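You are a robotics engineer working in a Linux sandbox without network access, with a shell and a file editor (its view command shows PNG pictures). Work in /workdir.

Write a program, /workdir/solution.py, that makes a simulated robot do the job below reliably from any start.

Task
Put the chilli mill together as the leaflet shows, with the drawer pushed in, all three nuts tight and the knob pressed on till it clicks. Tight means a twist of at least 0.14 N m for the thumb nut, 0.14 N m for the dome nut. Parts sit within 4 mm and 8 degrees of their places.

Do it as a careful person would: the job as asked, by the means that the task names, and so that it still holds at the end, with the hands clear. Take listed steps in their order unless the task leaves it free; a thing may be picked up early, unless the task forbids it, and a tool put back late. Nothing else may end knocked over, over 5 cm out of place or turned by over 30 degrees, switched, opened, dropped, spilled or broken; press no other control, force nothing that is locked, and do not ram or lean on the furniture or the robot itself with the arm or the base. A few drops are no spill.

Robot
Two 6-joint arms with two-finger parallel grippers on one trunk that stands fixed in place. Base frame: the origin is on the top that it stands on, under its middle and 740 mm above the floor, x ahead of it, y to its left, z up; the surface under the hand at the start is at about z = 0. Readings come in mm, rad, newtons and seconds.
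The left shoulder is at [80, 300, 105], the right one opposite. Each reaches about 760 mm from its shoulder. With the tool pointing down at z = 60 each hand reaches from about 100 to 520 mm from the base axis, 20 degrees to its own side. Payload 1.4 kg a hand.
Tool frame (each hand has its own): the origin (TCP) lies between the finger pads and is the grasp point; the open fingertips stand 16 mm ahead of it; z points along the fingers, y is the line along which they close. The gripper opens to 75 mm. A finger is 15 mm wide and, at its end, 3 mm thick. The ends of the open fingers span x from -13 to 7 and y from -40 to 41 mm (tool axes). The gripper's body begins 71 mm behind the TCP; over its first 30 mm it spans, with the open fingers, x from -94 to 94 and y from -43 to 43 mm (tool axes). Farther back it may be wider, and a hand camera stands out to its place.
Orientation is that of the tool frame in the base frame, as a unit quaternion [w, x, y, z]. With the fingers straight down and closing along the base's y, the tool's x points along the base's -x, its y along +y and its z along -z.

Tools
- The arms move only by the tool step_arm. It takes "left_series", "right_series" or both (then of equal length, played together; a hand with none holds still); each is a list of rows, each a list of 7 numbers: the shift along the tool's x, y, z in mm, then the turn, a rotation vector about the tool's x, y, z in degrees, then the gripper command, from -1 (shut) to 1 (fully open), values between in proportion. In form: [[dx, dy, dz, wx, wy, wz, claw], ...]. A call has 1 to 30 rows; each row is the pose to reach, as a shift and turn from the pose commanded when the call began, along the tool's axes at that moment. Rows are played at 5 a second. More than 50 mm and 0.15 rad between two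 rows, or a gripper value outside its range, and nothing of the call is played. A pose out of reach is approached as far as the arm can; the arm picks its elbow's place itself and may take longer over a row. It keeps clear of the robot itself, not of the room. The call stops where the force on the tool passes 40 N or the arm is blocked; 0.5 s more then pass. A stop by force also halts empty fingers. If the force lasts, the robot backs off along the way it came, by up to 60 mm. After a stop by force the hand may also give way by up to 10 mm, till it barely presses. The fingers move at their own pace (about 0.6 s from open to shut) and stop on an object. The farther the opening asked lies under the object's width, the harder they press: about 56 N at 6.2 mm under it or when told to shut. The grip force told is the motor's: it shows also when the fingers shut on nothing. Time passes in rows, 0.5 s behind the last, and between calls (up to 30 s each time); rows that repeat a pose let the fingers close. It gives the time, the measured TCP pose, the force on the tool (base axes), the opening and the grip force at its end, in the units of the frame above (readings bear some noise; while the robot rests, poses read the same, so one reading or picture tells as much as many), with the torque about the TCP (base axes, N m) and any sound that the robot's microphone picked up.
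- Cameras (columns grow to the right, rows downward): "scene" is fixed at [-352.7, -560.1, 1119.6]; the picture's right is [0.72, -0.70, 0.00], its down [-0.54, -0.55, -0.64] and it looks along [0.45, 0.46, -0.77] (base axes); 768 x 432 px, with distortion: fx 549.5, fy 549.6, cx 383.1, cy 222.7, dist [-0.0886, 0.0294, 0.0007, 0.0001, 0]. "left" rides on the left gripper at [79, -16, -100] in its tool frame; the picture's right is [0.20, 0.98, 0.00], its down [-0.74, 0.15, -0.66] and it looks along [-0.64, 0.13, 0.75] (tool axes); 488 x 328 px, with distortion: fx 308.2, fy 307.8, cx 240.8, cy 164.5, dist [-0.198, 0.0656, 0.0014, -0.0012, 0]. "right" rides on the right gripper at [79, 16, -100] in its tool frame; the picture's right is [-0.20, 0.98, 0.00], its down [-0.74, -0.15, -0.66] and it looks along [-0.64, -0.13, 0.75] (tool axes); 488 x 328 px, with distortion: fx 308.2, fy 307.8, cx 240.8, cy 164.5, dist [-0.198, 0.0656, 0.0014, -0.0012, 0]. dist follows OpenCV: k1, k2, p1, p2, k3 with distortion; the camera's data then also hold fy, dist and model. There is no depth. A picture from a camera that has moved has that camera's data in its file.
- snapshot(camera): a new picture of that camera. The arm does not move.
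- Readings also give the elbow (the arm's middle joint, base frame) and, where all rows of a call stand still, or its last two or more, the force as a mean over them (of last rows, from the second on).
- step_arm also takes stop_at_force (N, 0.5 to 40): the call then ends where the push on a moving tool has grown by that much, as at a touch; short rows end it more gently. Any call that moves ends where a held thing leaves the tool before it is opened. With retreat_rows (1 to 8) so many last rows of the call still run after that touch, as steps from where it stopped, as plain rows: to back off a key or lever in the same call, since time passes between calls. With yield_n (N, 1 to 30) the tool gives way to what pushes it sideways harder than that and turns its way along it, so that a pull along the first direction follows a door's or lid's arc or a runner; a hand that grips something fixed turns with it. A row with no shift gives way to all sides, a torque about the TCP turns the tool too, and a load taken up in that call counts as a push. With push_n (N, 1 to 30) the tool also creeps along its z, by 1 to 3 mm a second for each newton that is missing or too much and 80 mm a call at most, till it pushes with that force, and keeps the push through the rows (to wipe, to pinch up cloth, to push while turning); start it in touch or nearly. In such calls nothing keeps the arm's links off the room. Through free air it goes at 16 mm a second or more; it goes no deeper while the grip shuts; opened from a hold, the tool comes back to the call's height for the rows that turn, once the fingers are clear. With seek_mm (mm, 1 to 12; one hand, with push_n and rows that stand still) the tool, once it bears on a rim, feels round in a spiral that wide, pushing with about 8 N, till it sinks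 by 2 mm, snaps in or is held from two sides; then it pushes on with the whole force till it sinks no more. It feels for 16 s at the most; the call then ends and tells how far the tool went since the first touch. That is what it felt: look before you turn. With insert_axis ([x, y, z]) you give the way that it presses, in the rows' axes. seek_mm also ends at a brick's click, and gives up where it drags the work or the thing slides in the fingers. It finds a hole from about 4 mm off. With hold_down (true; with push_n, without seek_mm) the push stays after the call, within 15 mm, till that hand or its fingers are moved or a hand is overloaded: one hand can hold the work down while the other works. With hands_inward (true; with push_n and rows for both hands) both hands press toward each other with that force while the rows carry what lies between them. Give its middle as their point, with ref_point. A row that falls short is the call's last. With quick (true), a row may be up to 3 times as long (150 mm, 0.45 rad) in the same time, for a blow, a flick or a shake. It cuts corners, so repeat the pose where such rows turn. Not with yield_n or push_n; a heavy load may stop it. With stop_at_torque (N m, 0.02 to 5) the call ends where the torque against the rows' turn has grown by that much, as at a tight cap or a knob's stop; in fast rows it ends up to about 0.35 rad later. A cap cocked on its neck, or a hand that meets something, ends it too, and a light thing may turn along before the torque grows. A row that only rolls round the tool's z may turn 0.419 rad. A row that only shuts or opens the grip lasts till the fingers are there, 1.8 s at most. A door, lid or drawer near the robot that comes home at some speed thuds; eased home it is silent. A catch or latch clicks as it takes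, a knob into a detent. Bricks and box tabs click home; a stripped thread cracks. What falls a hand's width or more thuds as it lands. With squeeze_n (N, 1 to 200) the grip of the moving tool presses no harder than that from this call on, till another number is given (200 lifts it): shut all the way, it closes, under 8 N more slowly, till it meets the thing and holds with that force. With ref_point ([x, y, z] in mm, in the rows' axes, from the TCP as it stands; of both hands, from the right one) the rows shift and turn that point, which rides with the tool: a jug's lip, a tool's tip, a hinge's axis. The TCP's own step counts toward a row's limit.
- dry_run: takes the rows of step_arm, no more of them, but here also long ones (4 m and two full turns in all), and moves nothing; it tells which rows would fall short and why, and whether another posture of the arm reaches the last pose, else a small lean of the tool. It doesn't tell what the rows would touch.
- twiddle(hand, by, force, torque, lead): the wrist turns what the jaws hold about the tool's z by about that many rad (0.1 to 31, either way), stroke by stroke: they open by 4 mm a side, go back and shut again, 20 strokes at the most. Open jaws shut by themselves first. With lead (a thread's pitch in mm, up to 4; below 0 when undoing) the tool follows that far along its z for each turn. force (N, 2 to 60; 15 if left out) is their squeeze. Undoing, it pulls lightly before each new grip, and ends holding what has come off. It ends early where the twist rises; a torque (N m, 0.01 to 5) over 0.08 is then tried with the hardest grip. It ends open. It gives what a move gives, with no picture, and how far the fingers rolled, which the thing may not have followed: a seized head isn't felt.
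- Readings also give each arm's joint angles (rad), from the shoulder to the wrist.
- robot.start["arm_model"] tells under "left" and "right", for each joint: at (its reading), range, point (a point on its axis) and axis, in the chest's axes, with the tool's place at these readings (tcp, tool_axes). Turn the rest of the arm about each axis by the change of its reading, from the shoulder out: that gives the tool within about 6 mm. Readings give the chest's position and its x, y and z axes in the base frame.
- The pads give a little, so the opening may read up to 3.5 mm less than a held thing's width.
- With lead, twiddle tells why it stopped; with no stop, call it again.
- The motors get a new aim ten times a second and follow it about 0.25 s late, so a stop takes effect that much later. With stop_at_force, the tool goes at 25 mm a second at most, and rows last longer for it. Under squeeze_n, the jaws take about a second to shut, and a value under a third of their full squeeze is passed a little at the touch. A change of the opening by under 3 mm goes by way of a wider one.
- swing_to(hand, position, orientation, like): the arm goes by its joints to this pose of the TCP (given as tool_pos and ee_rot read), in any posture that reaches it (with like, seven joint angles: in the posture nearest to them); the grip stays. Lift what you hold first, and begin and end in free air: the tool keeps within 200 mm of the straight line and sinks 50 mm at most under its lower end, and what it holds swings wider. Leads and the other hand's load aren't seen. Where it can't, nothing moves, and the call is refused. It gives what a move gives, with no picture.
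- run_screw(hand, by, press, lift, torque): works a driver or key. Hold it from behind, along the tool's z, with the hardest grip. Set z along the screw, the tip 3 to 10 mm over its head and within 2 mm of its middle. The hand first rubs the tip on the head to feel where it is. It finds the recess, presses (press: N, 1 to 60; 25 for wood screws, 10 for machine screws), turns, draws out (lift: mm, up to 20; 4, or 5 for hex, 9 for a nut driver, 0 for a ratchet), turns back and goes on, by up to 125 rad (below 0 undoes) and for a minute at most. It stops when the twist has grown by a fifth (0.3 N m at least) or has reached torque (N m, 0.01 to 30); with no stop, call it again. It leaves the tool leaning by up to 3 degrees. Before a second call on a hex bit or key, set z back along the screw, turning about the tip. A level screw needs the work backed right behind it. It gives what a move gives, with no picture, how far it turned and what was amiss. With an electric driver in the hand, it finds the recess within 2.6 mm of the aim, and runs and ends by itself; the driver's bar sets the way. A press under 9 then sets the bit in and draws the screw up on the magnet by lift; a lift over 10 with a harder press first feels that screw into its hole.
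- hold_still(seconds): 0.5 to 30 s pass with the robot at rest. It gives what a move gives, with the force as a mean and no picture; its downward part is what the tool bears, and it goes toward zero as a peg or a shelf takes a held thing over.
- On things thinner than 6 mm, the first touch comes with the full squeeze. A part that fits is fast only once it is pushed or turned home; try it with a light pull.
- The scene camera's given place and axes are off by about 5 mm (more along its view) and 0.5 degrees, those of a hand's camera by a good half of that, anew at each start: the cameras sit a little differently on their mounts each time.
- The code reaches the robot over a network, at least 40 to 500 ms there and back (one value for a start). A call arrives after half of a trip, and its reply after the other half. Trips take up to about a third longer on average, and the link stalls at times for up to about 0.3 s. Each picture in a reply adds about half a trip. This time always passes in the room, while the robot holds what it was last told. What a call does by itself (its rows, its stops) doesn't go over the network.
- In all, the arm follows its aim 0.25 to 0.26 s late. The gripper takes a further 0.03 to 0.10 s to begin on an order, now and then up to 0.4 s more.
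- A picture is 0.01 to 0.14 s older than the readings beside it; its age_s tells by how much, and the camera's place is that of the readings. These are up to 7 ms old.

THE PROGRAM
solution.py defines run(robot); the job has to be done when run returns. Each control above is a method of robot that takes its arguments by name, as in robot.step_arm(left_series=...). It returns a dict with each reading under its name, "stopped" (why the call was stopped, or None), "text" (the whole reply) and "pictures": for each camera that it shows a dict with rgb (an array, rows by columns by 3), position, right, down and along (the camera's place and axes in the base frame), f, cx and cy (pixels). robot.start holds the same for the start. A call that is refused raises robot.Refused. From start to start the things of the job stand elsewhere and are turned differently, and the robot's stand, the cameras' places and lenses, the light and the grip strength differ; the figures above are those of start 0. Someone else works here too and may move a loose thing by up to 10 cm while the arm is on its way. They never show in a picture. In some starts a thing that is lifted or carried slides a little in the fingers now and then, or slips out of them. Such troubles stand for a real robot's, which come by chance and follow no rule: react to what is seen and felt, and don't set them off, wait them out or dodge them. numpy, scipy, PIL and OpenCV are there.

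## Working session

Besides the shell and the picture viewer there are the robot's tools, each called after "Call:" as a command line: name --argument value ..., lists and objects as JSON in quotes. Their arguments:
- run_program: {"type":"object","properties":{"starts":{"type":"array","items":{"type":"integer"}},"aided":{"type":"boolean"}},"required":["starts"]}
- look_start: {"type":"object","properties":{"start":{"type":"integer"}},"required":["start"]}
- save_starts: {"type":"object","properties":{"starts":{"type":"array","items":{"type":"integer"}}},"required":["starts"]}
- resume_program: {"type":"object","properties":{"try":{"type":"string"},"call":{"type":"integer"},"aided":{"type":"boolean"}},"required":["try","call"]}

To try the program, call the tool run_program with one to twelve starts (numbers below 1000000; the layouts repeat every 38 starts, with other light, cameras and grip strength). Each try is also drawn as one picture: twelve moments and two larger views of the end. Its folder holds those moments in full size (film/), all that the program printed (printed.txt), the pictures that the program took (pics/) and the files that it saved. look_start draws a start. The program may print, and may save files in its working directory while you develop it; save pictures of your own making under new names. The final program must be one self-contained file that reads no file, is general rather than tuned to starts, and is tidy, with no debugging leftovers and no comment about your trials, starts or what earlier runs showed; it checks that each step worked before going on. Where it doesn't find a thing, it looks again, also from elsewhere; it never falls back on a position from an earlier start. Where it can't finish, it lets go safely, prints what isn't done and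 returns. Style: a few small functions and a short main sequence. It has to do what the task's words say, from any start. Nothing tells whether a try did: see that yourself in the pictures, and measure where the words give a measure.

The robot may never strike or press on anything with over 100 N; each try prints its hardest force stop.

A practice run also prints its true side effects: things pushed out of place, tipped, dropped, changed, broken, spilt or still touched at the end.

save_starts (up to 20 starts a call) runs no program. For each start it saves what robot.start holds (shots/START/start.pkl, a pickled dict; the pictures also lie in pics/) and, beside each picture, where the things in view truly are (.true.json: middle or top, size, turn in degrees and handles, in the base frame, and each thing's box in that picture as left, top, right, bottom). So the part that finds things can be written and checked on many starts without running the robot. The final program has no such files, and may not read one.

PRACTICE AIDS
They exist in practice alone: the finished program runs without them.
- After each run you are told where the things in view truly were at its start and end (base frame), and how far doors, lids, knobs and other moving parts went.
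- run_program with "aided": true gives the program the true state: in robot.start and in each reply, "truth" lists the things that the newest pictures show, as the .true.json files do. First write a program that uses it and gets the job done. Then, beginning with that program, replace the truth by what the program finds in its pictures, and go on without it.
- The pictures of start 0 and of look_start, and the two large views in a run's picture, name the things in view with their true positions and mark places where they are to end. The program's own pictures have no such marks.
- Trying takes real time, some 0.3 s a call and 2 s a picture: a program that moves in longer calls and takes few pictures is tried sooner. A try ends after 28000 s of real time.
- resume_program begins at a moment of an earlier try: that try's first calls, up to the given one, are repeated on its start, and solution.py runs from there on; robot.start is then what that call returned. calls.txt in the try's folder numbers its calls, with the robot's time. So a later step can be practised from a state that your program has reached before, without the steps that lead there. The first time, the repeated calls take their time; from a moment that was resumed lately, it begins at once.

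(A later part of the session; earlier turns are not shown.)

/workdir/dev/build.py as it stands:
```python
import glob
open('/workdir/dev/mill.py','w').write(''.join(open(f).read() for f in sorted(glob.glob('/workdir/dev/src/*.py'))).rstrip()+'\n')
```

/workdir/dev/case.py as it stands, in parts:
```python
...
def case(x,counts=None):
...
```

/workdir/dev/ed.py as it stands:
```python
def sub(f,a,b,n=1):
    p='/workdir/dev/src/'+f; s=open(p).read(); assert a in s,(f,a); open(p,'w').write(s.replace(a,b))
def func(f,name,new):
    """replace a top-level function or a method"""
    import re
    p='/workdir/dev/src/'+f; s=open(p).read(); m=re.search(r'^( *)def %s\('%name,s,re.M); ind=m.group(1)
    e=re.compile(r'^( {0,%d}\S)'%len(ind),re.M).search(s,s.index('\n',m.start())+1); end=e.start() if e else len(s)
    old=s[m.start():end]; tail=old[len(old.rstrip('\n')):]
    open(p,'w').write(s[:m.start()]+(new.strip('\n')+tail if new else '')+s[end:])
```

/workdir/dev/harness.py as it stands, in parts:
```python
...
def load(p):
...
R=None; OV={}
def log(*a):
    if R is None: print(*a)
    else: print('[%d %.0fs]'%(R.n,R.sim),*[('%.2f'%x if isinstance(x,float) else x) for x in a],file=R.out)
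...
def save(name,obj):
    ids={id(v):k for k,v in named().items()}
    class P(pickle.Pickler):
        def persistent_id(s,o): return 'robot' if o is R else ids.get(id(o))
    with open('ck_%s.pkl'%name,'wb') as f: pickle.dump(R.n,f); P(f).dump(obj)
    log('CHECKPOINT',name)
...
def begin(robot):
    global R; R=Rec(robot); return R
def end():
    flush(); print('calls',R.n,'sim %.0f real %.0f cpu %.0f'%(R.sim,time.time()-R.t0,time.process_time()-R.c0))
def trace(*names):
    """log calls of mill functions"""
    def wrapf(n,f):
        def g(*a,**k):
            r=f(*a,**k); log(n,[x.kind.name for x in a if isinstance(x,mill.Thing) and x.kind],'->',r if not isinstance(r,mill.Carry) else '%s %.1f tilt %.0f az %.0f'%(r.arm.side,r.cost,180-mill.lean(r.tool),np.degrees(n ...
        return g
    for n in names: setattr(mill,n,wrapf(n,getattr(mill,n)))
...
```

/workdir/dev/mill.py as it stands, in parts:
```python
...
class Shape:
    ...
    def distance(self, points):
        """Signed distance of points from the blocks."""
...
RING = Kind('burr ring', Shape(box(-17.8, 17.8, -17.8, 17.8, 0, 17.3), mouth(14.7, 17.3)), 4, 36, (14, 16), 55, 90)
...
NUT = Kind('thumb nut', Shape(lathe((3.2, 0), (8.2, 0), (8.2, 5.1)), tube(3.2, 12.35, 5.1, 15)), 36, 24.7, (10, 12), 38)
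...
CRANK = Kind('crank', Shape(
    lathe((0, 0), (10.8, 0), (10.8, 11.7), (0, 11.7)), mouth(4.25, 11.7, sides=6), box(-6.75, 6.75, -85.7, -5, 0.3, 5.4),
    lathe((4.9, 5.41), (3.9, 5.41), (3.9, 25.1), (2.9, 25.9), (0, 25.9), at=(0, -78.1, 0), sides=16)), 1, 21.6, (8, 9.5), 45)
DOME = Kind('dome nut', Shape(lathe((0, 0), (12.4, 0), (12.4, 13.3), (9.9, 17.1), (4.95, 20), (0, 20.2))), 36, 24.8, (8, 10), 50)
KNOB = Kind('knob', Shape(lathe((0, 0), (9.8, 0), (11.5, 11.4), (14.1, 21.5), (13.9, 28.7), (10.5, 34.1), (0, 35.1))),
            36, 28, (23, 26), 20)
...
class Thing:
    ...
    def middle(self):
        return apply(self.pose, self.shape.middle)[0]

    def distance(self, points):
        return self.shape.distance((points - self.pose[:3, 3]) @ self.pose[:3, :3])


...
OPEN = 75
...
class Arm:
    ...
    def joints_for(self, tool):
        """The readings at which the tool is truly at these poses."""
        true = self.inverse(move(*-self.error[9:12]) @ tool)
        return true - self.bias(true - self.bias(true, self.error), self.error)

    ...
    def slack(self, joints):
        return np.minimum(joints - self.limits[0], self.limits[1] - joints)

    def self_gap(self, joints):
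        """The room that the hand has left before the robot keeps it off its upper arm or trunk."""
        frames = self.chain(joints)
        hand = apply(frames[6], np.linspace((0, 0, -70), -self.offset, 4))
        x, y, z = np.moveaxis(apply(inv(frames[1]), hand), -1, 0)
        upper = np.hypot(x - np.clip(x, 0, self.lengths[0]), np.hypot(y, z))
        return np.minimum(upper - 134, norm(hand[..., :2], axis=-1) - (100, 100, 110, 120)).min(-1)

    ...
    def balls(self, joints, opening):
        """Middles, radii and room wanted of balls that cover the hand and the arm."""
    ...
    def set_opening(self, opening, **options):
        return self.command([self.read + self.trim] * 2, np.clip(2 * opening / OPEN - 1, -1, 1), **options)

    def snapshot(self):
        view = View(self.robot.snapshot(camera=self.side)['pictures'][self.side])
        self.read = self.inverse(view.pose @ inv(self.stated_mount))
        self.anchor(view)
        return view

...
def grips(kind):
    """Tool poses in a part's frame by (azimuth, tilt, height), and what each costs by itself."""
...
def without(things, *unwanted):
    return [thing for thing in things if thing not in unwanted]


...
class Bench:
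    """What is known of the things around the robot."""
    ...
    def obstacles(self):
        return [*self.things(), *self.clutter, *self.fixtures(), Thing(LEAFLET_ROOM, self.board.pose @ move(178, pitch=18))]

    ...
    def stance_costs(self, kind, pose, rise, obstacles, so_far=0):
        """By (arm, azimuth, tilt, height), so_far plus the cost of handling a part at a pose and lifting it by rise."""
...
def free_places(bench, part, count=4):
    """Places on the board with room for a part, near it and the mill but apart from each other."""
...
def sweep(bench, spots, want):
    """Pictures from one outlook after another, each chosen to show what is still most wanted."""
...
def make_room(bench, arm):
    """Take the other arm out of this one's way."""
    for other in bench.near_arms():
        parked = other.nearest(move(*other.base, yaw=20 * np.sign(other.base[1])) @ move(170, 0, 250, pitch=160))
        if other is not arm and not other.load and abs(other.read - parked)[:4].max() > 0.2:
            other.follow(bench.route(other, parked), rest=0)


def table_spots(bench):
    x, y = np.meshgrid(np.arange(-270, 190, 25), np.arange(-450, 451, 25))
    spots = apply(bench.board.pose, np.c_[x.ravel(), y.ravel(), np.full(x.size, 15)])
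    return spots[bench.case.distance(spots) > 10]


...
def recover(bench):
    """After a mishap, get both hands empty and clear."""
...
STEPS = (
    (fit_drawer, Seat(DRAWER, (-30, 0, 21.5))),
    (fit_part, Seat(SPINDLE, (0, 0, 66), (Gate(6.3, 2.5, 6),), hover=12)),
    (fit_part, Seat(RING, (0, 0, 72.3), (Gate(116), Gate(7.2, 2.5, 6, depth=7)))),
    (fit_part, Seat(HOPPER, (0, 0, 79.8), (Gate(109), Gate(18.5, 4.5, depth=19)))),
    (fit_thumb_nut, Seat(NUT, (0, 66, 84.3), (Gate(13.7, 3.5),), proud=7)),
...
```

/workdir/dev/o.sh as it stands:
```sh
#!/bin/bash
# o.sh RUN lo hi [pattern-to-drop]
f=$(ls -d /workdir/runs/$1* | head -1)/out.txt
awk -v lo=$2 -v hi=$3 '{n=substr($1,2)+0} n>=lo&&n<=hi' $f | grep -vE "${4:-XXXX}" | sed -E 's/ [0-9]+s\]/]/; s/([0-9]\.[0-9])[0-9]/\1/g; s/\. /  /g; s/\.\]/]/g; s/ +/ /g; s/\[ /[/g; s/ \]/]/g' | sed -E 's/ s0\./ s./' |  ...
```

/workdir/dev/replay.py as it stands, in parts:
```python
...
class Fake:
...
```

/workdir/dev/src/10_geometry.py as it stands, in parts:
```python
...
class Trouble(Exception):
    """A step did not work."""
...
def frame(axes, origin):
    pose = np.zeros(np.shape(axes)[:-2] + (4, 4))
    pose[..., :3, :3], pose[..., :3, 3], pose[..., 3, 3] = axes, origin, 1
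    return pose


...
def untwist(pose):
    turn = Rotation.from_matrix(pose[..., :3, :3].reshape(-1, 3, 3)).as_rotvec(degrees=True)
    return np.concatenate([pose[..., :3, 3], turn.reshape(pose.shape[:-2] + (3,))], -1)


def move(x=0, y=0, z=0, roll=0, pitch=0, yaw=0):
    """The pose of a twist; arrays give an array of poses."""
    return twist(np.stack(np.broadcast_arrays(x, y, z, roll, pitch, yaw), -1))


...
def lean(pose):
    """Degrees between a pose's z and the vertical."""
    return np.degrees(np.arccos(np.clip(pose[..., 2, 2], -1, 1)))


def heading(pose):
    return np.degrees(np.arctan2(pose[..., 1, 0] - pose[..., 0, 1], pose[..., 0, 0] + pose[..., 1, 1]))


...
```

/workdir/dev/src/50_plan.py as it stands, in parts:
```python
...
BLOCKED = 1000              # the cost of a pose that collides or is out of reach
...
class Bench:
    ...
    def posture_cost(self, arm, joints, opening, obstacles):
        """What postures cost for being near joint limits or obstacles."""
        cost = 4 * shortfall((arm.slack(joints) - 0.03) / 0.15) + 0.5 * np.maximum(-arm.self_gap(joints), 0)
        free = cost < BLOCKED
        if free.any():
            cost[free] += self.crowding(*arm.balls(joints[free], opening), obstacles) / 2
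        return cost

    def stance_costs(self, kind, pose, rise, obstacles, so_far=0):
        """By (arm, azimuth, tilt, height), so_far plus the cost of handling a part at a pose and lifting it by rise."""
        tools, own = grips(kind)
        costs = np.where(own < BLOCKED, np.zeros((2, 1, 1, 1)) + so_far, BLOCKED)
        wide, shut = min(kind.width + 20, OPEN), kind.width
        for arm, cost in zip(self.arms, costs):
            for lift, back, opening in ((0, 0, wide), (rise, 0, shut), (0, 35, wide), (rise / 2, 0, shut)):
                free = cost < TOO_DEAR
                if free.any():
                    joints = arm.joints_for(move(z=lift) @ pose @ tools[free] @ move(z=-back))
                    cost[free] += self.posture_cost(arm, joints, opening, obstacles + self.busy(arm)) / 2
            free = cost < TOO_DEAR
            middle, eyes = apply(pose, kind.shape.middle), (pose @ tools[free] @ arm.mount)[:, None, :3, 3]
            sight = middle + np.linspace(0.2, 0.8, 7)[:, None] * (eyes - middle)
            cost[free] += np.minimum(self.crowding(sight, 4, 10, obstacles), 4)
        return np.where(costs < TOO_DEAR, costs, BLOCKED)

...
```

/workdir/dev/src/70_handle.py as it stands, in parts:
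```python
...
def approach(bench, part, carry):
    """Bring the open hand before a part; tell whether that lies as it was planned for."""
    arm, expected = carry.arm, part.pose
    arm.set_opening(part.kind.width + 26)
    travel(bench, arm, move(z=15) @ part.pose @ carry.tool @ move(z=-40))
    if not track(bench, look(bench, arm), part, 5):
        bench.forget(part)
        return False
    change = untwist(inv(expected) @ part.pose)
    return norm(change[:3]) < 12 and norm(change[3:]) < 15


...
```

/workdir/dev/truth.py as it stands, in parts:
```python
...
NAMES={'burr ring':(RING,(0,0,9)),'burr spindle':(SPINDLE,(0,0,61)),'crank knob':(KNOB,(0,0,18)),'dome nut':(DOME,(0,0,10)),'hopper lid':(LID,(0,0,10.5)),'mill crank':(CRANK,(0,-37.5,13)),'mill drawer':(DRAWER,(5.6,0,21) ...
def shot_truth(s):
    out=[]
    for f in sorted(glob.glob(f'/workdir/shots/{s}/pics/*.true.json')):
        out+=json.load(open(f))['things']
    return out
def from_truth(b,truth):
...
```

```bash
cd /workdir/dev; cat > /tmp/q.py <<'E'
import sys; sys.path.insert(0,'/workdir/dev')
from replay import *
import pickle,time
for s,kind,seat,rise in ((13,DOME,(0,0,176),25),(22,NUT,(0,66,84.3),27),(28,RING,(0,0,72.3),129),(28,CRANK,(0,0,164.3),37),(31,DOME,(0,0,176),25),(31,NUT,(0,66,84.3),27),(17,KNOB,(0,-78.1,169.7),34),(35,KNOB,(0,-78.1,169.7),34)):
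    b=Bench(Fake(pickle.load(open(f'/workdir/shots/{s}/start.pkl','rb')))); from_truth(b,shot_truth(s))
    for p in [p for p in b.loose if p.kind is kind]:
        obs=without(b.obstacles(),p); tools,own=grips(kind)
        here=b.stance_costs(kind,p.pose,30,obs,own); there=b.stance_costs(kind,b.case.pose@move(*seat),rise,obs)
        print(s,kind.name,p.middle.round(0),'lean %.0f yaw %.0f'%(lean(p.pose),heading(p.pose)),'here',here.min((1,2,3)),(here<100).sum((1,2,3)),'there',there.min((1,2,3)),'places',np.round(free_places(b,p))[:,:2].tolist())
E
OPENBLAS_NUM_THREADS=1 python /tmp/q.py
```

```text
13 dome nut [ 272. -283.   14.] lean 30 yaw 154 here [1000. 1000.] [0 0] there [0. 0.] places [[285.0, -150.0], [225.0, -50.0], [425.0, -210.0], [445.0, -30.0]]
22 thumb nut [ 160. -252.   12.] lean 90 yaw 6 here [1000. 1000.] [0 0] there [0. 0.] places [[345.0, -170.0], [245.0, -310.0], [225.0, -150.0], [445.0, -90.0]]
22 thumb nut [ 156. -104.    8.] lean 0 yaw 177 here [0.06 0.  ] [161 190] there [0. 0.] places [[345.0, -170.0], [225.0, -150.0], [245.0, 190.0], [245.0, -310.0]]
28 burr ring [452. 643.  19.] lean 0 yaw -59 here [1000. 1000.] [0 0] there [   0.43 1000.  ] places [[425.0, 750.0], [445.0, 590.0], [305.0, 790.0], [285.0, 250.0]]
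28 crank [154. 240.  13.] lean 0 yaw -178 here [1000. 1000.] [0 0] there [   0. 1000.] places [[265.0, 250.0], [385.0, 790.0], [265.0, 790.0]]
31 dome nut [ 346. -416.   12.] lean 122 yaw -102 here [1000. 1000.] [0 0] there [0. 0.] places [[345.0, -290.0], [345.0, -150.0], [225.0, -270.0], [445.0, 10.0]]
31 thumb nut [ 160. -339.    8.] lean 0 yaw -153 here [1000.     14.84] [0 2] there [0. 0.] places [[245.0, -290.0], [365.0, -250.0], [225.0, -130.0], [445.0, 10.0]]
31 thumb nut [ 287. -199.   18.] lean 0 yaw -124 here [0.3 0. ] [ 58 505] there [0. 0.] places [[285.0, -170.0], [365.0, -250.0], [245.0, -290.0], [445.0, 10.0]]
17 knob [ 152. -250.   13.] lean 79 yaw 5 here [1000.     56.75] [0 6] there [0. 0.] places [[245.0, -370.0], [225.0, -250.0], [365.0, -370.0], [445.0, -110.0]]
35 knob [ 75. -38.  13.] lean 79 yaw -2 here [  27.02 1000.  ] [4 0] there [0. 0.] places [[245.0, -170.0], [225.0, -50.0], [245.0, 290.0], [425.0, -170.0]]
```

```bash
cd /workdir/dev; cat > /tmp/e.py <<'E'
import sys; sys.path.insert(0,'/workdir/dev')
from ed import *
sub('50_plan.py',"min(kind.width + 20, OPEN), kind.width","min(kind.width + 12, OPEN), kind.width")
sub('70_handle.py',"""    arm.set_opening(part.kind.width + 26)
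""","""    openings = np.minimum(part.kind.width + np.array([26, 20, 16, 12]), OPEN)
    joints, obstacles = arm.joints_for(part.pose @ carry.tool)[None], without(bench.obstacles(), part)
    arm.set_opening(min(openings, key=lambda opening: bench.posture_cost(arm, joints, opening, obstacles)[0] - opening / 20))
""")
E
python /tmp/e.py; python build.py; cat >> /tmp/q.py <<'E'
        if here.min()>5:
            for a in b.arms:
                q=a.joints_for(p.pose@tools[own<BLOCKED]); ok=a.slack(q).min(1)>.03
                if not ok.any(): continue
                P,r,room=a.balls(q[ok],kind.width+12); gaps={'board':(np.minimum(P[...,2],b.board.distance(P))-r).min(1)}
                for i,t in enumerate(obs): gaps[(t.kind.name if t.kind else 'fix')+str(i)]=(t.distance(P)-r).min(1)
                G=np.array(list(gaps.values())); sg=a.self_gap(q[ok]); i=np.argmax(np.minimum(G.min(0),sg/4+8)); print('     ',a.side,ok.sum(),{k:round(v[i],1) for k,v in gaps.items() if v[i]<8},'self %.0f'%sg[i])
E
OPENBLAS_NUM_THREADS=1 python /tmp/q.py | sed 's/np.float64//g; s/places.*//'
```

```text
13 dome nut [ 272. -283.   14.] lean 30 yaw 154 here [1000. 1000.] [0 0] there [0. 0.] 
      left 192 {'board': (-2.2), 'fix11': (-2.1)} self 168
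      right 731 {'board': (-0.9), 'fix11': (-0.0), 'fix15': (-0.7)} self -13
22 thumb nut [ 160. -252.   12.] lean 90 yaw 6 here [1000. 1000.] [0 0] there [0. 0.] 
      left 271 {'board': (-3.6), 'fix14': (1.2)} self 96
      right 540 {'board': (-3.6)} self -45
22 thumb nut [ 156. -104.    8.] lean 0 yaw 177 here [0.06 0.  ] [195 233] there [0. 0.] 
28 burr ring [452. 643.  19.] lean 0 yaw -59 here [1000. 1000.] [0 0] there [   0.43 1000.  ] 
      left 18 {'fix0': (5.0), 'spindle2': (3.1)} self 134
28 crank [154. 240.  13.] lean 0 yaw -178 here [8.68 0.93] [4 4] there [   0. 1000.] 
31 dome nut [ 346. -416.   12.] lean 122 yaw -102 here [1000. 1000.] [0 0] there [0. 0.] 
      left 14 {'board': (-21.6), 'fix11': (-9.5)} self 192
      right 82 {'board': (-6.4), 'fix11': (-9.3)} self 46
31 thumb nut [ 160. -339.    8.] lean 0 yaw -153 here [1000.     14.84] [0 3] there [0. 0.] 
      left 94 {'board': (-4.1), 'fix15': (1.8)} self 161
      right 880 {'board': (1.9), 'fix15': (6.7)} self -16
31 thumb nut [ 287. -199.   18.] lean 0 yaw -124 here [0.3 0. ] [ 58 506] there [0. 0.] 
17 knob [ 152. -250.   13.] lean 79 yaw 5 here [1000.     56.71] [0 6] there [0. 0.] 
      left 281 {'board': (-0.6), 'fix14': (0.9)} self 110
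      right 670 {'board': (-1.2)} self -45
35 knob [ 75. -38.  13.] lean 79 yaw -2 here [27.02 20.23] [4 1] there [0. 0.] 
      left 306 {'board': (3.0)} self -24
      right 353 {'board': (0.3), 'fix12': (6.8), 'fix13': (3.7)} self -17
```

```bash
cd /workdir/dev; cat > exp.py <<'E'
import harness as H; from harness import log,state
import traceback
H.trace('plan','approach')
from truth import *
def merge(b,truth):
    class B: clutter=[]
    t=B(); from_truth(t,truth)
    for p in t.loose:
        if not any(q.kind is p.kind and norm(q.middle-p.middle)<22 for q in b.loose+b.fitted): b.loose.append(p); log('NEW',p.kind.name,p.middle)
def locate(b,kind):
    if not [p for p in b.loose if p.kind is kind]:
        for a in b.arms: make_room(b,a)
        merge(b,H.R.snapshot(camera='scene')['truth'])
    if not [p for p in b.loose if p.kind is kind]:
        spots=table_spots(b)
        for a,v,w in sweep(b,spots,np.ones(len(spots))):
            merge(b,H.R.last['truth'])
            if [p for p in b.loose if p.kind is kind]: break
        else: raise Trouble('not found')
    return [p for p in b.loose if p.kind is kind]
def tru(*names):
    return ' '.join('%s%s y%d t%d'%(t['name'].split()[-1],np.array(t['centre']),t['yaw'],t['tilt']) for t in H.R.last.get('truth',[]) if (not names or any(n in t['name'] for n in names)) and t['centre'][2]>65 and t['name'] in NAMES)
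def spy(name,after):
    f=getattr(mill,name)
    def g(*a,**k):
        r=f(*a,**k); after(r,*a); return r
    setattr(mill,name,g)
spy('nut_height',lambda r,b,a,n,g: log('HEIGHT %.1f'%r,tru('nut','crank')))
spy('stroke',lambda r,a,t,w: log('   stroke T',np.array(r[a.side+'_wrist_torque']),'w',a.opening))
spy('best_stroke',lambda r,*a: log('best_stroke',r[0].side,len(r[1]),'tilt %.0f'%(180-lean(r[1][0]))))
spy('regard_load',lambda r,b,a: log('  load',a.load.kind.name,untwist(inv(b.case.pose)@a.load.pose),tru(a.load.kind.name.split()[-1],'spindle')))
spy('press',lambda r,a,F: log('press',F,r[a.side+'_contact_force']))
spy('release',lambda r,b,*a: log('RELEASED',r.kind.name,tru()))
spy('let_go',lambda r,a: log('let go'))
def steps(b,which):
    for i in which:
        f,seat=mill.STEPS[i]; log('STEP',i,seat.kind.name); H.save('%d'%i,b)
        for k in range(3):
            try: getattr(mill,f.__name__)(b,seat); log('DONE',i,seat.kind.name); break
            except Trouble as e: log('TROUBLE',e); print(i,e); mill.recover(b)
        else: return
E
cat > ../solution.py <<'E'
import os; os.environ['OPENBLAS_NUM_THREADS']='1'
import sys; sys.path.insert(0,'/workdir/dev')
from exp import *
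def run(robot):
    b=Bench(H.begin(robot)); from_truth(b,robot.start['truth']); mill.locate=locate
    try:
        spots=table_spots(b)
        for k,(a,v,w) in enumerate(sweep(b,spots,np.ones(len(spots)))):
            merge(b,H.R.last['truth'])
            if k==5: break
        steps(b,[1,2,3,6,7,8,9,10])
    finally: H.end()
E
sed -i 's/^def _only.*//' exp.py; python -c "import exp"
```

```text
(no output)
```

Call:
run_program --starts '[3,4,10,19,26,33]' --aided true

```text
start 3: the program ran to its end; ended at 342 s after 183 calls; force stops 0; side effects: none; picture: runs/016_start3/film.png
truly, at the start (base frame, mm): mill drawer middle [356.0, 293.0, 31.0], turned -19.0 degrees; burr spindle middle [395.0, 155.0, 71.0], turned -90.0 degrees; burr ring middle [426.0, 21.0, 19.0], turned 124.0 degrees; mill hopper middle [413.0, -183.0, 39.0], turned -13.0 degrees; hopper lid middle [136.0, 112.0, 11.0], turned 91.0 degrees; spacer ring middle [445.0, 148.0, 16.0], turned 170.0 degrees; mill crank middle [240.0, -268.0, 23.0], turned -57.0 degrees; thumb nut middle [188.0, 11.0, 18.0], turned 27.0 degrees; thumb nut middle [438.0, -76.0, 18.0], turned 5.0 degrees; dome nut middle [142.0, -85.0, 10.0], turned 4.0 degrees; crank knob middle [402.0, -328.0, 28.0], turned -103.0 degrees; yellow drumette middle [270.0, -499.0, 19.0], turned -2.0 degrees; oblong dish middle [270.0, -500.0, 6.0], turned 180.0 degrees; mill case middle [310.0, 10.0, 59.0], turned -90.0 degrees; white prep board middle [335.0, 10.0, 5.0], turned -90.0 degrees; red drumette middle [270.0, -562.0, 18.0], turned 176.0 degrees
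truly, at the end (base frame, mm): mill drawer middle [356.0, 293.0, 31.0], turned -19.0 degrees; burr spindle middle [322.0, -34.0, 96.0], turned 5.0 degrees; burr ring middle [315.0, 1.0, 100.0], turned 95.0 degrees; mill hopper middle [345.0, -210.0, 39.0], turned -60.0 degrees; hopper lid middle [136.0, 112.0, 11.0], turned 91.0 degrees; spacer ring middle [445.0, 148.0, 16.0], turned 170.0 degrees; mill crank middle [240.0, -268.0, 23.0], turned -57.0 degrees; thumb nut middle [188.0, 11.0, 18.0], turned 27.0 degrees; thumb nut middle [438.0, -76.0, 18.0], turned 5.0 degrees; dome nut middle [142.0, -85.0, 10.0], turned 4.0 degrees; crank knob middle [402.0, -328.0, 28.0], turned -103.0 degrees; brown drumette middle [270.0, -438.0, 18.0], turned -176.0 degrees; mill case middle [310.0, 10.0, 59.0], turned -90.0 degrees; white prep board middle [335.0, 10.0, 5.0], turned -90.0 degrees; yellow drumette middle [270.0, -499.0, 19.0], turned -2.0 degrees; oblong dish middle [270.0, -500.0, 6.0], turned 180.0 degrees
3 the hopper is not in the fingers
3 the right arm does not get to its place
3 the right arm does not get to its place
calls 183 sim 342 real 578 cpu 37

start 4: the program ran to its end; ended at 480 s after 237 calls; force stops 0; side effects: none; picture: runs/016_start4/film.png
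truly, at the start (base frame, mm): mill drawer middle [210.0, 434.0, 31.0], turned 62.0 degrees; burr spindle middle [395.0, 255.0, 71.0], turned -90.0 degrees; burr ring middle [125.0, 119.0, 9.0], turned 165.0 degrees; mill hopper middle [415.0, -95.0, 39.0], turned -56.0 degrees; hopper lid middle [450.0, 184.0, 21.0], turned -116.0 degrees; spacer ring middle [128.0, 227.0, 6.0], turned 56.0 degrees; mill crank middle [137.0, -180.0, 13.0], turned 114.0 degrees; thumb nut middle [269.0, -40.0, 18.0], turned 104.0 degrees; thumb nut middle [195.0, 94.0, 18.0], turned -23.0 degrees; dome nut middle [125.0, -10.0, 10.0], turned -137.0 degrees; crank knob middle [209.0, -214.0, 28.0], turned -61.0 degrees; brown drumette middle [270.0, -338.0, 18.0], turned -176.0 degrees; mill case middle [310.0, 110.0, 59.0], turned -90.0 degrees; oblong dish middle [270.0, -400.0, 6.0], turned 180.0 degrees; white prep board middle [335.0, 110.0, 5.0], turned -90.0 degrees; red drumette middle [270.0, -462.0, 18.0], turned 176.0 degrees
truly, at the end (base frame, mm): mill drawer middle [210.0, 434.0, 31.0], turned 62.0 degrees; mill hopper middle [315.0, 111.0, 119.0], turned -90.0 degrees; hopper lid middle [315.0, 111.0, 153.0], turned -90.0 degrees; spacer ring middle [315.0, 111.0, 169.0], turned 15.0 degrees; mill crank middle [138.0, -186.0, 13.0], turned 114.0 degrees; thumb nut middle [269.0, -40.0, 18.0], turned 104.0 degrees; thumb nut middle [195.0, 94.0, 18.0], turned -23.0 degrees; crank knob middle [209.0, -214.0, 28.0], turned -61.0 degrees; brown drumette middle [270.0, -338.0, 18.0], turned -176.0 degrees; yellow drumette middle [270.0, -399.0, 19.0], turned -2.0 degrees; oblong dish middle [270.0, -400.0, 6.0], turned 180.0 degrees; red drumette middle [270.0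, -462.0, 18.0], turned 176.0 degrees; mill case middle [310.0, 110.0, 59.0], turned -90.0 degrees; white prep board middle [335.0, 110.0, 5.0], turned -90.0 degrees; dip tub middle [310.0, -600.0, 17.0], turned -90.0 degrees
7 the spacer ring cannot be picked up
7 the right arm does not get to its place
8 the left arm does not get to its place
8 the left arm does not get to its place
8 the left arm does not get to its place
calls 237 sim 480 real 752 cpu 49

start 10: the program ran to its end; ended at 266 s after 123 calls; force stops 0; side effects: none; picture: runs/016_start10/film.png
truly, at the start (base frame, mm): mill drawer middle [243.0, 469.0, 31.0], turned 123.0 degrees; burr spindle middle [395.0, 255.0, 71.0], turned -90.0 degrees; burr ring middle [177.0, 215.0, 19.0], turned 143.0 degrees; mill hopper middle [185.0, -144.0, 39.0], turned -142.0 degrees; hopper lid middle [403.0, 367.0, 21.0], turned 37.0 degrees; spacer ring middle [344.0, 283.0, 16.0], turned 29.0 degrees; mill crank middle [441.0, 101.0, 23.0], turned -55.0 degrees; thumb nut middle [476.0, -141.0, 18.0], turned 143.0 degrees; thumb nut middle [469.0, -28.0, 18.0], turned -2.0 degrees; dome nut middle [126.0, 117.0, 10.0], turned -47.0 degrees; crank knob middle [284.0, -269.0, 28.0], turned 143.0 degrees; mill case middle [310.0, 110.0, 59.0], turned -90.0 degrees; oblong dish middle [270.0, -400.0, 6.0], turned 180.0 degrees; white prep board middle [335.0, 110.0, 5.0], turned -90.0 degrees; red drumette middle [270.0, -462.0, 18.0], turned 176.0 degrees; leaflet middle [617.0, 126.0, 133.0], turned -89.0 degrees
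truly, at the end (base frame, mm): mill drawer middle [243.0, 469.0, 31.0], turned 123.0 degrees; burr spindle middle [315.0, 110.0, 137.0], turned -95.0 degrees; burr ring middle [343.0, -71.0, 19.0], turned 0.0 degrees; mill hopper middle [185.0, -144.0, 39.0], turned -142.0 degrees; hopper lid middle [403.0, 367.0, 21.0], turned 37.0 degrees; spacer ring middle [344.0, 283.0, 16.0], turned 29.0 degrees; mill crank middle [441.0, 101.0, 23.0], turned -55.0 degrees; thumb nut middle [476.0, -141.0, 18.0], turned 143.0 degrees; thumb nut middle [469.0, -28.0, 18.0], turned -2.0 degrees; dome nut middle [126.0, 117.0, 10.0], turned -47.0 degrees; crank knob middle [284.0, -269.0, 28.0], turned 143.0 degrees; mill case middle [310.0, 110.0, 59.0], turned -90.0 degrees; white prep board middle [335.0, 110.0, 5.0], turned -90.0 degrees; brown drumette middle [270.0, -338.0, 18.0], turned -176.0 degrees; yellow drumette middle [270.0, -399.0, 19.0], turned -2.0 degrees; oblong dish middle [270.0, -400.0, 6.0], turned 180.0 degrees
2 the burr ring is not in the fingers
2 the right arm does not get to its place
2 the right arm does not get to its place
calls 123 sim 265 real 394 cpu 15

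start 19: the program ran to its end; ended at 342 s after 162 calls; force stops 0; side effects: none; picture: runs/016_start19/film.png
truly, at the start (base frame, mm): mill drawer middle [257.0, 358.0, 31.0], turned -178.0 degrees; burr spindle middle [395.0, 155.0, 71.0], turned -90.0 degrees; burr ring middle [195.0, 115.0, 19.0], turned 38.0 degrees; mill hopper middle [420.0, -253.0, 39.0], turned -65.0 degrees; hopper lid middle [302.0, 171.0, 21.0], turned 92.0 degrees; spacer ring middle [463.0, 93.0, 16.0], turned 173.0 degrees; mill crank middle [300.0, -224.0, 23.0], turned -126.0 degrees; thumb nut middle [374.0, -119.0, 18.0], turned -158.0 degrees; thumb nut middle [479.0, -104.0, 18.0], turned 135.0 degrees; dome nut middle [163.0, -188.0, 10.0], turned 162.0 degrees; crank knob middle [240.0, -310.0, 28.0], turned 22.0 degrees; yellow drumette middle [270.0, -499.0, 19.0], turned -2.0 degrees; oblong dish middle [270.0, -500.0, 6.0], turned 180.0 degrees; mill case middle [310.0, 10.0, 59.0], turned -90.0 degrees; white prep board middle [335.0, 10.0, 5.0], turned -90.0 degrees; red drumette middle [270.0, -562.0, 18.0], turned 176.0 degrees
truly, at the end (base frame, mm): mill drawer middle [257.0, 358.0, 31.0], turned -178.0 degrees; burr spindle middle [354.0, 50.0, 96.0], turned -45.0 degrees; burr ring middle [444.0, 6.0, 19.0], turned 90.0 degrees; mill hopper middle [420.0, -253.0, 39.0], turned -65.0 degrees; hopper lid middle [302.0, 171.0, 21.0], turned 92.0 degrees; spacer ring middle [463.0, 93.0, 16.0], turned 173.0 degrees; mill crank middle [300.0, -224.0, 23.0], turned -126.0 degrees; thumb nut middle [374.0, -119.0, 18.0], turned -158.0 degrees; thumb nut middle [479.0, -104.0, 18.0], turned 135.0 degrees; dome nut middle [163.0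, -188.0, 10.0], turned 162.0 degrees; crank knob middle [240.0, -310.0, 28.0], turned 22.0 degrees; white prep board middle [335.0, 10.0, 5.0], turned -90.0 degrees; mill case middle [310.0, 10.0, 59.0], turned -90.0 degrees; leaflet middle [615.0, 10.0, 133.0], turned -90.0 degrees; brown drumette middle [270.0, -438.0, 18.0], turned -176.0 degrees; yellow drumette middle [270.0, -499.0, 19.0], turned -2.0 degrees
2 the right arm does not get to its place
2 the left arm does not get to its place
2 the left arm does not get to its place
calls 162 sim 341 real 556 cpu 28

start 26: the program ran to its end; ended at 224 s after 119 calls; force stops 0; side effects: none; picture: runs/016_start26/film.png
truly, at the start (base frame, mm): mill drawer middle [280.0, 261.0, 31.0], turned 159.0 degrees; burr spindle middle [395.0, 55.0, 71.0], turned -90.0 degrees; burr ring middle [137.0, 64.0, 9.0], turned -57.0 degrees; mill hopper middle [372.0, -313.0, 39.0], turned -144.0 degrees; hopper lid middle [246.0, 146.0, 21.0], turned -96.0 degrees; spacer ring middle [480.0, -19.0, 16.0], turned 15.0 degrees; mill crank middle [439.0, -133.0, 23.0], turned -75.0 degrees; thumb nut middle [149.0, -24.0, 8.0], turned -26.0 degrees; thumb nut middle [158.0, -432.0, 8.0], turned -32.0 degrees; dome nut middle [322.0, -456.0, 20.0], turned -167.0 degrees; crank knob middle [185.0, -92.0, 28.0], turned -54.0 degrees; mill case middle [310.0, -90.0, 59.0], turned -90.0 degrees; white prep board middle [335.0, -90.0, 5.0], turned -90.0 degrees; leaflet middle [615.0, -90.0, 133.0], turned -90.0 degrees; brown drumette middle [270.0, -538.0, 18.0], turned -176.0 degrees; yellow drumette middle [270.0, -599.0, 19.0], turned -2.0 degrees
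truly, at the end (base frame, mm): mill drawer middle [280.0, 261.0, 31.0], turned 159.0 degrees; burr spindle middle [384.0, 111.0, 71.0], turned 30.0 degrees; burr ring middle [137.0, 64.0, 9.0], turned -57.0 degrees; mill hopper middle [372.0, -313.0, 39.0], turned -144.0 degrees; hopper lid middle [246.0, 146.0, 21.0], turned -96.0 degrees; spacer ring middle [480.0, -19.0, 16.0], turned 15.0 degrees; mill crank middle [439.0, -133.0, 23.0], turned -76.0 degrees; thumb nut middle [149.0, -24.0, 8.0], turned -26.0 degrees; thumb nut middle [158.0, -432.0, 8.0], turned -32.0 degrees; dome nut middle [322.0, -456.0, 20.0], turned -167.0 degrees; crank knob middle [185.0, -92.0, 28.0], turned -54.0 degrees; mill case middle [310.0, -90.0, 59.0], turned -90.0 degrees; white prep board middle [335.0, -90.0, 5.0], turned -90.0 degrees; brown drumette middle [270.0, -538.0, 18.0], turned -176.0 degrees; leaflet middle [615.0, -90.0, 133.0], turned -90.0 degrees; yellow drumette middle [270.0, -599.0, 19.0], turned -2.0 degrees
1 the left arm does not get to its place
1 the spindle cannot be lined up
1 the left arm does not get to its place
calls 119 sim 223 real 339 cpu 17

start 33: the program ran to its end; ended at 228 s after 111 calls; force stops 0; side effects: none; picture: runs/016_start33/film.png
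truly, at the start (base frame, mm): mill drawer middle [354.0, 270.0, 31.0], turned 101.0 degrees; burr spindle middle [395.0, 55.0, 71.0], turned -90.0 degrees; burr ring middle [469.0, 7.0, 19.0], turned -66.0 degrees; mill hopper middle [281.0, -295.0, 39.0], turned 23.0 degrees; hopper lid middle [200.0, 68.0, 21.0], turned -146.0 degrees; spacer ring middle [194.0, 195.0, 16.0], turned -126.0 degrees; mill crank middle [139.0, -134.0, 13.0], turned 87.0 degrees; thumb nut middle [123.0, 55.0, 8.0], turned -145.0 degrees; thumb nut middle [470.0, -203.0, 18.0], turned 59.0 degrees; dome nut middle [293.0, -435.0, 20.0], turned 50.0 degrees; crank knob middle [462.0, -107.0, 28.0], turned 132.0 degrees; mill case middle [310.0, -90.0, 59.0], turned -90.0 degrees; white prep board middle [335.0, -90.0, 5.0], turned -90.0 degrees; leaflet middle [613.0, -157.0, 133.0], turned -90.0 degrees; oblong dish middle [270.0, -600.0, 6.0], turned 180.0 degrees; red drumette middle [270.0, -662.0, 18.0], turned 176.0 degrees
truly, at the end (base frame, mm): mill drawer middle [354.0, 270.0, 31.0], turned 101.0 degrees; burr spindle middle [277.0, -47.0, 96.0], turned -141.0 degrees; burr ring middle [444.0, -28.0, 19.0], turned -83.0 degrees; hopper lid middle [200.0, 68.0, 21.0], turned -146.0 degrees; spacer ring middle [194.0, 195.0, 16.0], turned -126.0 degrees; mill crank middle [139.0, -134.0, 13.0], turned 87.0 degrees; thumb nut middle [123.0, 55.0, 8.0], turned -145.0 degrees; thumb nut middle [470.0, -203.0, 18.0], turned 59.0 degrees; dome nut middle [293.0, -435.0, 20.0], turned 50.0 degrees; crank knob middle [462.0, -107.0, 28.0], turned 132.0 degrees; white prep board middle [335.0, -90.0, 5.0], turned -90.0 degrees; mill case middle [310.0, -90.0, 59.0], turned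 -90.0 degrees; leaflet middle [613.0, -157.0, 133.0], turned -90.0 degrees
1 the left arm was stopped on its way
2 the left arm does not get to its place
2 the right arm does not get to its place
2 the right arm does not get to its place
calls 111 sim 227 real 329 cpu 18
```

```bash
cd /workdir/dev; ./o.sh 016_start26 17 75 'sight|  fit ' | head -60
```

```text
[17] STEP 1 spindle
[17] CHECKPOINT 1
[17] plan ['spindle'] -> left 0.1 tilt 22 az -60
[21] approach ['spindle'] -> True
[22] settle miss [-0.6 3.2 -4.1] [6 8 2 7 2 7] trim [-2 -3 -1 -3 -1 -3] slack 0.7
[24] settle miss [-1.5 1.6 -6.4] [2 15 1 7 3 3] trim [-3 -9 -1 -5 -2 -4] slack 0.7
[26] settle miss [-0.7 -0.0 -3.8] [-0 9 0 0 1 -4] trim [-3 -13 -1 -6 -2 -2] slack 0.7
[28] settle miss [-0.7 -0.6 -2.3] [-2 2 7 -8 -0 -8] trim [-2 -14 -4 -2 -2 1] slack 0.7
[32] load spindle [77.9 144.7 28.6 -0.9 -0.6 1.2] spindle[393 56 99] y-90 t0
[34] load spindle [-3.9 5 89.2 0.8 0.3 0.6] spindle[312 -87 160] y-92 t3
[35] settle miss [-2.5 4.5 -4.1] [2 3 8 17 2 -0] trim [-1 -1 -3 -7 -1 0] slack 0.2
[36] load spindle [-5.9 5.9 80.0 2.1 1.6 0.5] spindle[312 -88 151] y-92 t3
[38] TROUBLE the left arm does not get to its place
[40] load spindle [64.2 201.8 16.2 1.1 1.0 29.5] spindle[380 112 88] y-63 t2
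[41] settle miss [-5.5 2.2 -3.5] [-2 4 4 19 1 3] trim [1 -2 -2 -8 -0 -1] slack 0.7
[42] load spindle [62.6 202.9 2.7 1.2 1.1 29.2] spindle[379 113 74] y-63 t2
[43] settle miss [-3.1 2.0 -4.5] [0 7 6 7 1 6] trim [1 -4 -4 -11 -1 -4] slack 0.7
[44] load spindle [65.2 202.8 1.4 0.7 0.7 29.5] spindle[381 114 73] y-63 t2
[45] settle miss [-2.3 1.3 -3.9] [1 7 4 5 3 4] trim [0 -7 -6 -13 -2 -6] slack 0.7
[46] load spindle [66.2 201.9 1.9 0.6 0.7 29.7] spindle[382 113 74] y-62 t2
[47] settle miss [-1.4 0.1 -2.9] [-1 6 3 1 1 0] trim [1 -9 -7 -13 -3 -6] slack 0.8
[48] load spindle [67.8 201.0 2.8 0.4 0.5 29.3] spindle[383 112 75] y-62 t1
[51] let go
[52] plan ['spindle'] -> left 0.2 tilt 22 az -50
[55] approach ['spindle'] -> True
[56] settle miss [-0.4 2.2 -1.8] [6 10 -7 13 3 1] trim [-2 -4 3 -5 -1 -0] slack 0.6
[58] settle miss [-1.1 0.8 -3.5] [2 8 2 2 3 0] trim [-3 -7 2 -6 -2 -0] slack 0.6
[60] settle miss [-1.4 1.0 -3.9] [1 6 7 -1 1 4] trim [-4 -10 -1 -6 -3 -2] slack 0.6
[62] settle miss [0.1 0.4 -1.8] [1 5 1 -1 -1 2] trim [-4 -12 -1 -5 -2 -3] slack 0.6
[66] load spindle [66.6 201.0 29.5 -1.2 -0.0 28.3] spindle[382 113 100] y-62 t0
[68] load spindle [-0.7 2.5 88.4 1.2 0.0 59.7] spindle[316 -89 159] y-30 t3
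[70] settle miss [1.1 -0.7 -4.1] [1 16 -11 6 1 3] trim [-2 -12 -2 -3 -2 -3] slack 0.2
[71] load spindle [1.0 -0.3 79.4 0.8 0.0 60.1] spindle[317 -92 150] y-30 t2
[73] settle miss [0.8 -0.4 -3.3] [1 14 -11 7 1 -1] trim [-2 -24 -2 -8 -3 -2] slack 0.2
[74] load spindle [0.0 0.1 80.6 0.7 0.1 60.4] spindle[316 -91 151] y-30 t2
[75] settle miss [0.6 -0.1 -2.6] [1 13 -13 10 -1 -1] trim [-3 -30 3 -12 -3 -1] slack 0.2
```

```bash
cd /workdir/dev; cat > /tmp/s.py <<'E'
import sys; sys.path.insert(0,'/workdir/dev')
from replay import *
import pickle
def calls(r):
    L=[]
    with open(r+'/log.pkl','rb') as f:
        while True:
            try: e=pickle.load(f)
            except Exception: break
            if L: e[2].pop('pictures',None)
            L.append(e)
    return L
def pose(rep,s): return frame(Rotation.from_quat(np.roll(rep[s+'_ee_rot'],-1)).as_matrix(),rep[s+'_tool_pos'])
if __name__=='__main__':
  import re
  for r in sorted(glob.glob('/workdir/runs/01[56]_start*')):
    rows=[]
    for l in open(r+'/out.txt'):
        if 'settle miss' in l:
            g=re.findall(r'\[([^\]]*)\]',l); v=[np.array(x.split(),float) for x in g[1:4]]
            rows.append((int(g[0].split()[0]),*v))
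    L=calls(r); out={'left':[],'right':[]}
    for n,m,dq,tr in rows:
        s='left' if 'left_series' in L[n][1] else 'right'
        if norm(m)<14: out[s].append(dq-(tr+0.4*dq))
    for s,v in out.items():
        if len(v)>3: v=np.array(v); print(r[-11:],s,len(v),'read-aim mean',v.mean(0).round(0),'sd',v.std(0).round(0))
E
OPENBLAS_NUM_THREADS=1 python /tmp/s.py; grep -h -B3 TROUBLE ../runs/016_start{3,4,10,19,33}/out.txt | grep -v '^--' | sed -E 's/([0-9]\.[0-9])[0-9]/\1/g; s/ +/ /g' | cut -c1-140 | head -70
```

```text
015_start11 left 9 read-aim mean [ 0. 14.  4.  4.  4.  4.] sd [1. 7. 3. 3. 2. 3.]
015_start18 left 9 read-aim mean [ 1. 10.  5.  7.  4.  3.] sd [1. 4. 4. 3. 1. 3.]
015_start18 right 23 read-aim mean [ 23.  40. -48.   4.   9. -11.] sd [10.  9.  3. 18. 21. 17.]
/015_start2 left 18 read-aim mean [ 1.  3. 14. -0.  4.  2.] sd [ 2. 20. 16. 16.  3.  2.]
015_start24 left 19 read-aim mean [ 1. -3. 11.  0.  4.  2.] sd [ 3. 24. 31. 22.  6.  5.]
015_start24 right 8 read-aim mean [ 3. 17.  4. 24.  2.  1.] sd [2. 9. 5. 9. 1. 1.]
/015_start5 right 12 read-aim mean [ 1. 12.  4. 11.  1.  1.] sd [2. 7. 6. 8. 2. 2.]
/015_start8 left 6 read-aim mean [ 2.  7. -0.  7.  4.  2.] sd [1. 1. 1. 4. 2. 1.]
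/015_start8 right 6 read-aim mean [ -1.  -0.  -3. -11.   6.   2.] sd [ 3. 13.  7. 23. 11.  2.]
016_start10 left 5 read-aim mean [-1. 11.  3.  5.  1. -0.] sd [1. 2. 5. 1. 3. 2.]
016_start10 right 18 read-aim mean [ 2. 10.  5.  4.  3.  1.] sd [3. 4. 5. 5. 3. 2.]
016_start19 left 27 read-aim mean [ 2. 11.  5.  8.  3.  2.] sd [2. 5. 4. 4. 5. 2.]
016_start19 right 6 read-aim mean [2. 5. 7. 9. 4. 1.] sd [1. 4. 6. 3. 4. 2.]
016_start26 left 26 read-aim mean [ 2. 15.  2. 12.  3.  3.] sd [3. 8. 5. 5. 1. 4.]
/016_start3 left 23 read-aim mean [ 0. 13.  2.  6.  4.  1.] sd [2. 6. 3. 4. 3. 1.]
/016_start3 right 14 read-aim mean [ 3. 10.  4.  5.  1.  1.] sd [3. 5. 5. 4. 7. 2.]
016_start33 left 16 read-aim mean [ 1.  7.  2. 11.  4.  1.] sd [2. 4. 6. 6. 3. 1.]
/016_start4 left 27 read-aim mean [ 0. 10. -1. 10.  4.  1.] sd [3. 5. 5. 6. 3. 2.]
/016_start4 right 5 read-aim mean [-1.  2.  3.  9.  3.  1.] sd [1. 4. 2. 6. 2. 1.]
[119 222s] fit hopper s76 l1038 [-0.0 0.1 -1.0 -0.1 -0.0 0.0] at [ 413.9 -183.1 8.9] lean 0.1 yaw 76.5
[121 226s] STOP step_arm stopped in row 4 (right hand): the held thing left the tool; the commanded pose is now the measured one
[121 226s] text: stopped in row 4 (right hand): the held thing left the tool; the commanded pose is now the measured one
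[121 226s] TROUBLE the hopper is not in the fingers
[138 254s] sight right s54 l89 [ 0.5 2.3 0.1 -0.2 0.1 0.0]
[138 254s] fit hopper s71 l1059 [-0.0 0.2 0.1 -0.4 0.0 -0.2] at [311.1 5.2 205.9] lean 2.2 yaw -179.5
[138 254s] load hopper [ -4.3 -4.7 195.9 -2.4 -2.4 -179.4] spindle[312. 10. 137.] y-86 t2 hopper[312. 6. 235.] y90 t2
[140 260s] TROUBLE the right arm does not get to its place
[165 308s] sight right s66 l86 [-1.3 -2.3 -0.3 0.2 -0.2 0.2]
[165 308s] fit hopper s62 l1705 [ 0.7 -0.0 1.9 0.9 -1.6 1.4] at [309.9 6.0 198.5] lean 2.0 yaw 0.2
[165 308s] load hopper [ -5.5 -3.9 188.5 -1.7 0.9 0.2 ] spindle[315. 10. 137.] y-84 t0 hopper[307. 9. 227.] y-89 t2
[167 314s] TROUBLE the right arm does not get to its place
[160 338s] sight right s88 l176 [-4.9 1.0 -2.2 0.3 -0.2 -0.7]
[160 338s] fit spacer ring s66 l364 [ 9.3 -14.7 4.1 0.8 1.1 0.8] at [131.3 222.8 14.1] lean 1.5 yaw 146.6
[160 338s] approach ['spacer ring'] -> False
[160 338s] TROUBLE the spacer ring cannot be picked up
[175 364s] sight right s50 l655 [ 2.5 -3.0 1.4 0.0 0.1 1.1]
[175 364s] fit spacer ring s83 l311 [ 0.1 -0. -0.1 -0.0 0.0 0.1] at [310.8 113.4 211.7] lean 1.0 yaw 71.0
[175 364s] load spacer ring [ -4.6 3.4 201.7 -1.0 0.1 71.0] spindle[315. 110. 137.] y-95 t0 ring[310. 114. 218.] y-23 t1
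[177 371s] TROUBLE the right arm does not get to its place
[219 451s] approach ['crank'] -> True
[220 453s] text: left hand out of reach, approached as far as the arm can: row 3 (row 3: the arm would meet the robot's body; short by 3.0 m
[221 454s] text: left hand out of reach, approached as far as the arm can: row 1 (row 1: the arm would meet the robot's body; short by 13.0 
[221 454s] TROUBLE the left arm does not get to its place
[226 462s] fit crank s64 l401 [-1.1 2.6 1.0 -0.0 0.3 -0.2] at [ 153.1 -213.3 1.0] lean 0.4 yaw -156.2
[226 462s] approach ['crank'] -> True
[227 463s] text: left hand out of reach, approached as far as the arm can: row 3 (row 3: the arm would meet the other arm; short by 3.0 mm a
[228 466s] TROUBLE the left arm does not get to its place
[233 475s] approach ['crank'] -> True
[234 476s] text: left hand out of reach, approached as far as the arm can: row 3 (row 3: the arm would meet the robot's body; short by 10.0 
[235 477s] text: left hand out of reach, approached as far as the arm can: row 1 (row 1: the arm would meet the robot's body; short by 12.0 
[235 477s] TROUBLE the left arm does not get to its place
[52 114s] settle miss [ 0.1 -0.7 -2.5] [0. 5. 0. 1. 3. 1.] trim [-1. -7. -0. -2. -4. -1.] slack 0.9
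[53 114s] sight right s62 l1632 [ 0.3 0.5 -0.1 -0.0 0.0 0.0]
[53 114s] fit burr ring s64 l553 [ 0.0 -0.0 0.8 0.4 -0.2 0.1] at [177.9 215.5 10.8] lean 0.5 yaw -126.6
[55 118s] TROUBLE the burr ring is not in the fingers
[75 161s] sight right s64 l516 [ 0.3 0.2 2.0 -0.4 0.0 0.5]
[75 161s] fit burr ring s60 l536 [ 0.2 0.1 -0.4 -0.3 0.3 -0.0] at [314.9 105.9 210.6] lean 1.7 yaw -91.7
[75 161s] load burr ring [ -0.5 -4.0 200.6 -1.6 -1.1 -91.6] spindle[315. 110. 137.] y-94 t0 ring[314. 106. 220.] y178 t2
[77 169s] TROUBLE the right arm does not get to its place
[105 224s] sight right s63 l468 [-0.4 -0.6 0.1 -0.0 -0.2 0.3]
[105 224s] fit burr ring s53 l534 [ 0.0 0.1 -0.2 -0.0 -0.3 -0.3] at [310.8 108.6 209.5] lean 1.0 yaw -179.3
[105 224s] load burr ring [ -4.6 -1.3 199.5 -0.2 -1.5 -179.3] spindle[315. 110. 137.] y-95 t0 ring[310. 108. 218.] y90 t1
[107 232s] TROUBLE the right arm does not get to its place
[79 159s] sight right s16 l435 [ 1.1 -2.0 -1.0 0.4 0.1 0.1]
[79 159s] fit burr ring s56 l528 [ 0.1 0.1 -0.2 -0.0 0.0 -0.0] at [315.7 10.4 203.6] lean 0.2 yaw -179.8
[79 159s] load burr ring [ 0.2 0.4 193.6 -0.0 -0.2 -179.8 ] spindle[350. 56. 96.] y-35 t90 ring[313. 14. 213.] y90 t0
[81 167s] TROUBLE the right arm does not get to its place
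[113 233s] sight left s17 l471 [-2.5 2.1 -3.0 0.0 -0.2 -0.4]
[113 233s] fit burr ring s65 l480 [-0.1 0.0 0.1 0.1 -0.0 0.0] at [314.2 10.4 201.4] lean 0.8 yaw -90.2
[113 233s] load burr ring [ -1.2 0.4 191.4 -0.1 0.8 -90.2] spindle[354. 51. 96.] y-46 t90 ring[311. 7. 208.] y180 t2
[115 242s] TROUBLE the left arm does not get to its place
[148 307s] sight left s12 l435 [-2.5 1.9 -1.8 0.0 -0.2 -0.3]
[148 307s] fit burr ring s57 l482 [ 0.1 -0.0 -0.2 -0.0 0.0 -0.1 ] at [314.6 10.0 202.3] lean 0.6 yaw -89.9
[148 307s] load burr ring [ -0.8 0.0 192.3 -0.2 0.6 -89.8] spindle[354. 50. 96.] y-46 t90 ring[314. 8. 208.] y180 t1
[150 316s] TROUBLE the left arm does not get to its place
[35 70s] load spindle [ 83.1 142.3 20.5 -0.9 2.0 4.2] spindle[392. 56. 94.] y-90 t1
[36 73s] STOP step_arm stopped in row 9 (left hand): the held thing left the tool; the commanded pose is now the measured one
[36 73s] text: stopped in row 9 (left hand): the held thing left the tool; the commanded pose is now the measured one
[36 73s] TROUBLE the left arm was stopped on its way
[84 162s] sight left s49 l483 [ 1.3 2.0 0.2 0.0 0.1 -0.6]
[84 162s] fit burr ring s61 l493 [-0.3 0.0 0.9 0.9 0.0 0.5] at [316.2 -89.3 206.7] lean 1.2 yaw -1.0
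[84 162s] load burr ring [ 0.7 0.6 196.7 0.7 0.8 -0.9] spindle[315. -90. 137.] y-89 t0 ring[315. -89. 216.] y-90 t1
[86 169s] TROUBLE the left arm does not get to its place
[104 206s] sight right s55 l983 [ 7.7 -3.0 11.6 -0.0 0.8 -0.6]
[104 206s] fit burr ring s48 l365 [-4.6 4.2 0.2 -0.2 -0.7 -0.0] at [440.0 -21.5 10.2 ] lean 0.7 yaw 0.7
[104 206s] approach ['burr ring'] -> True
[106 213s] TROUBLE the right arm does not get to its place
[109 220s] sight right s63 l1039 [-5.4 -2.3 -7.1 1.2 -0.2 -1.1 ]
[109 220s] fit burr ring s53 l569 [-0.7 -1.0 -1.8 -0.0 -1.1 4.8] at [439.4 -22.5 8.1] lean 1.1 yaw 5.5
```

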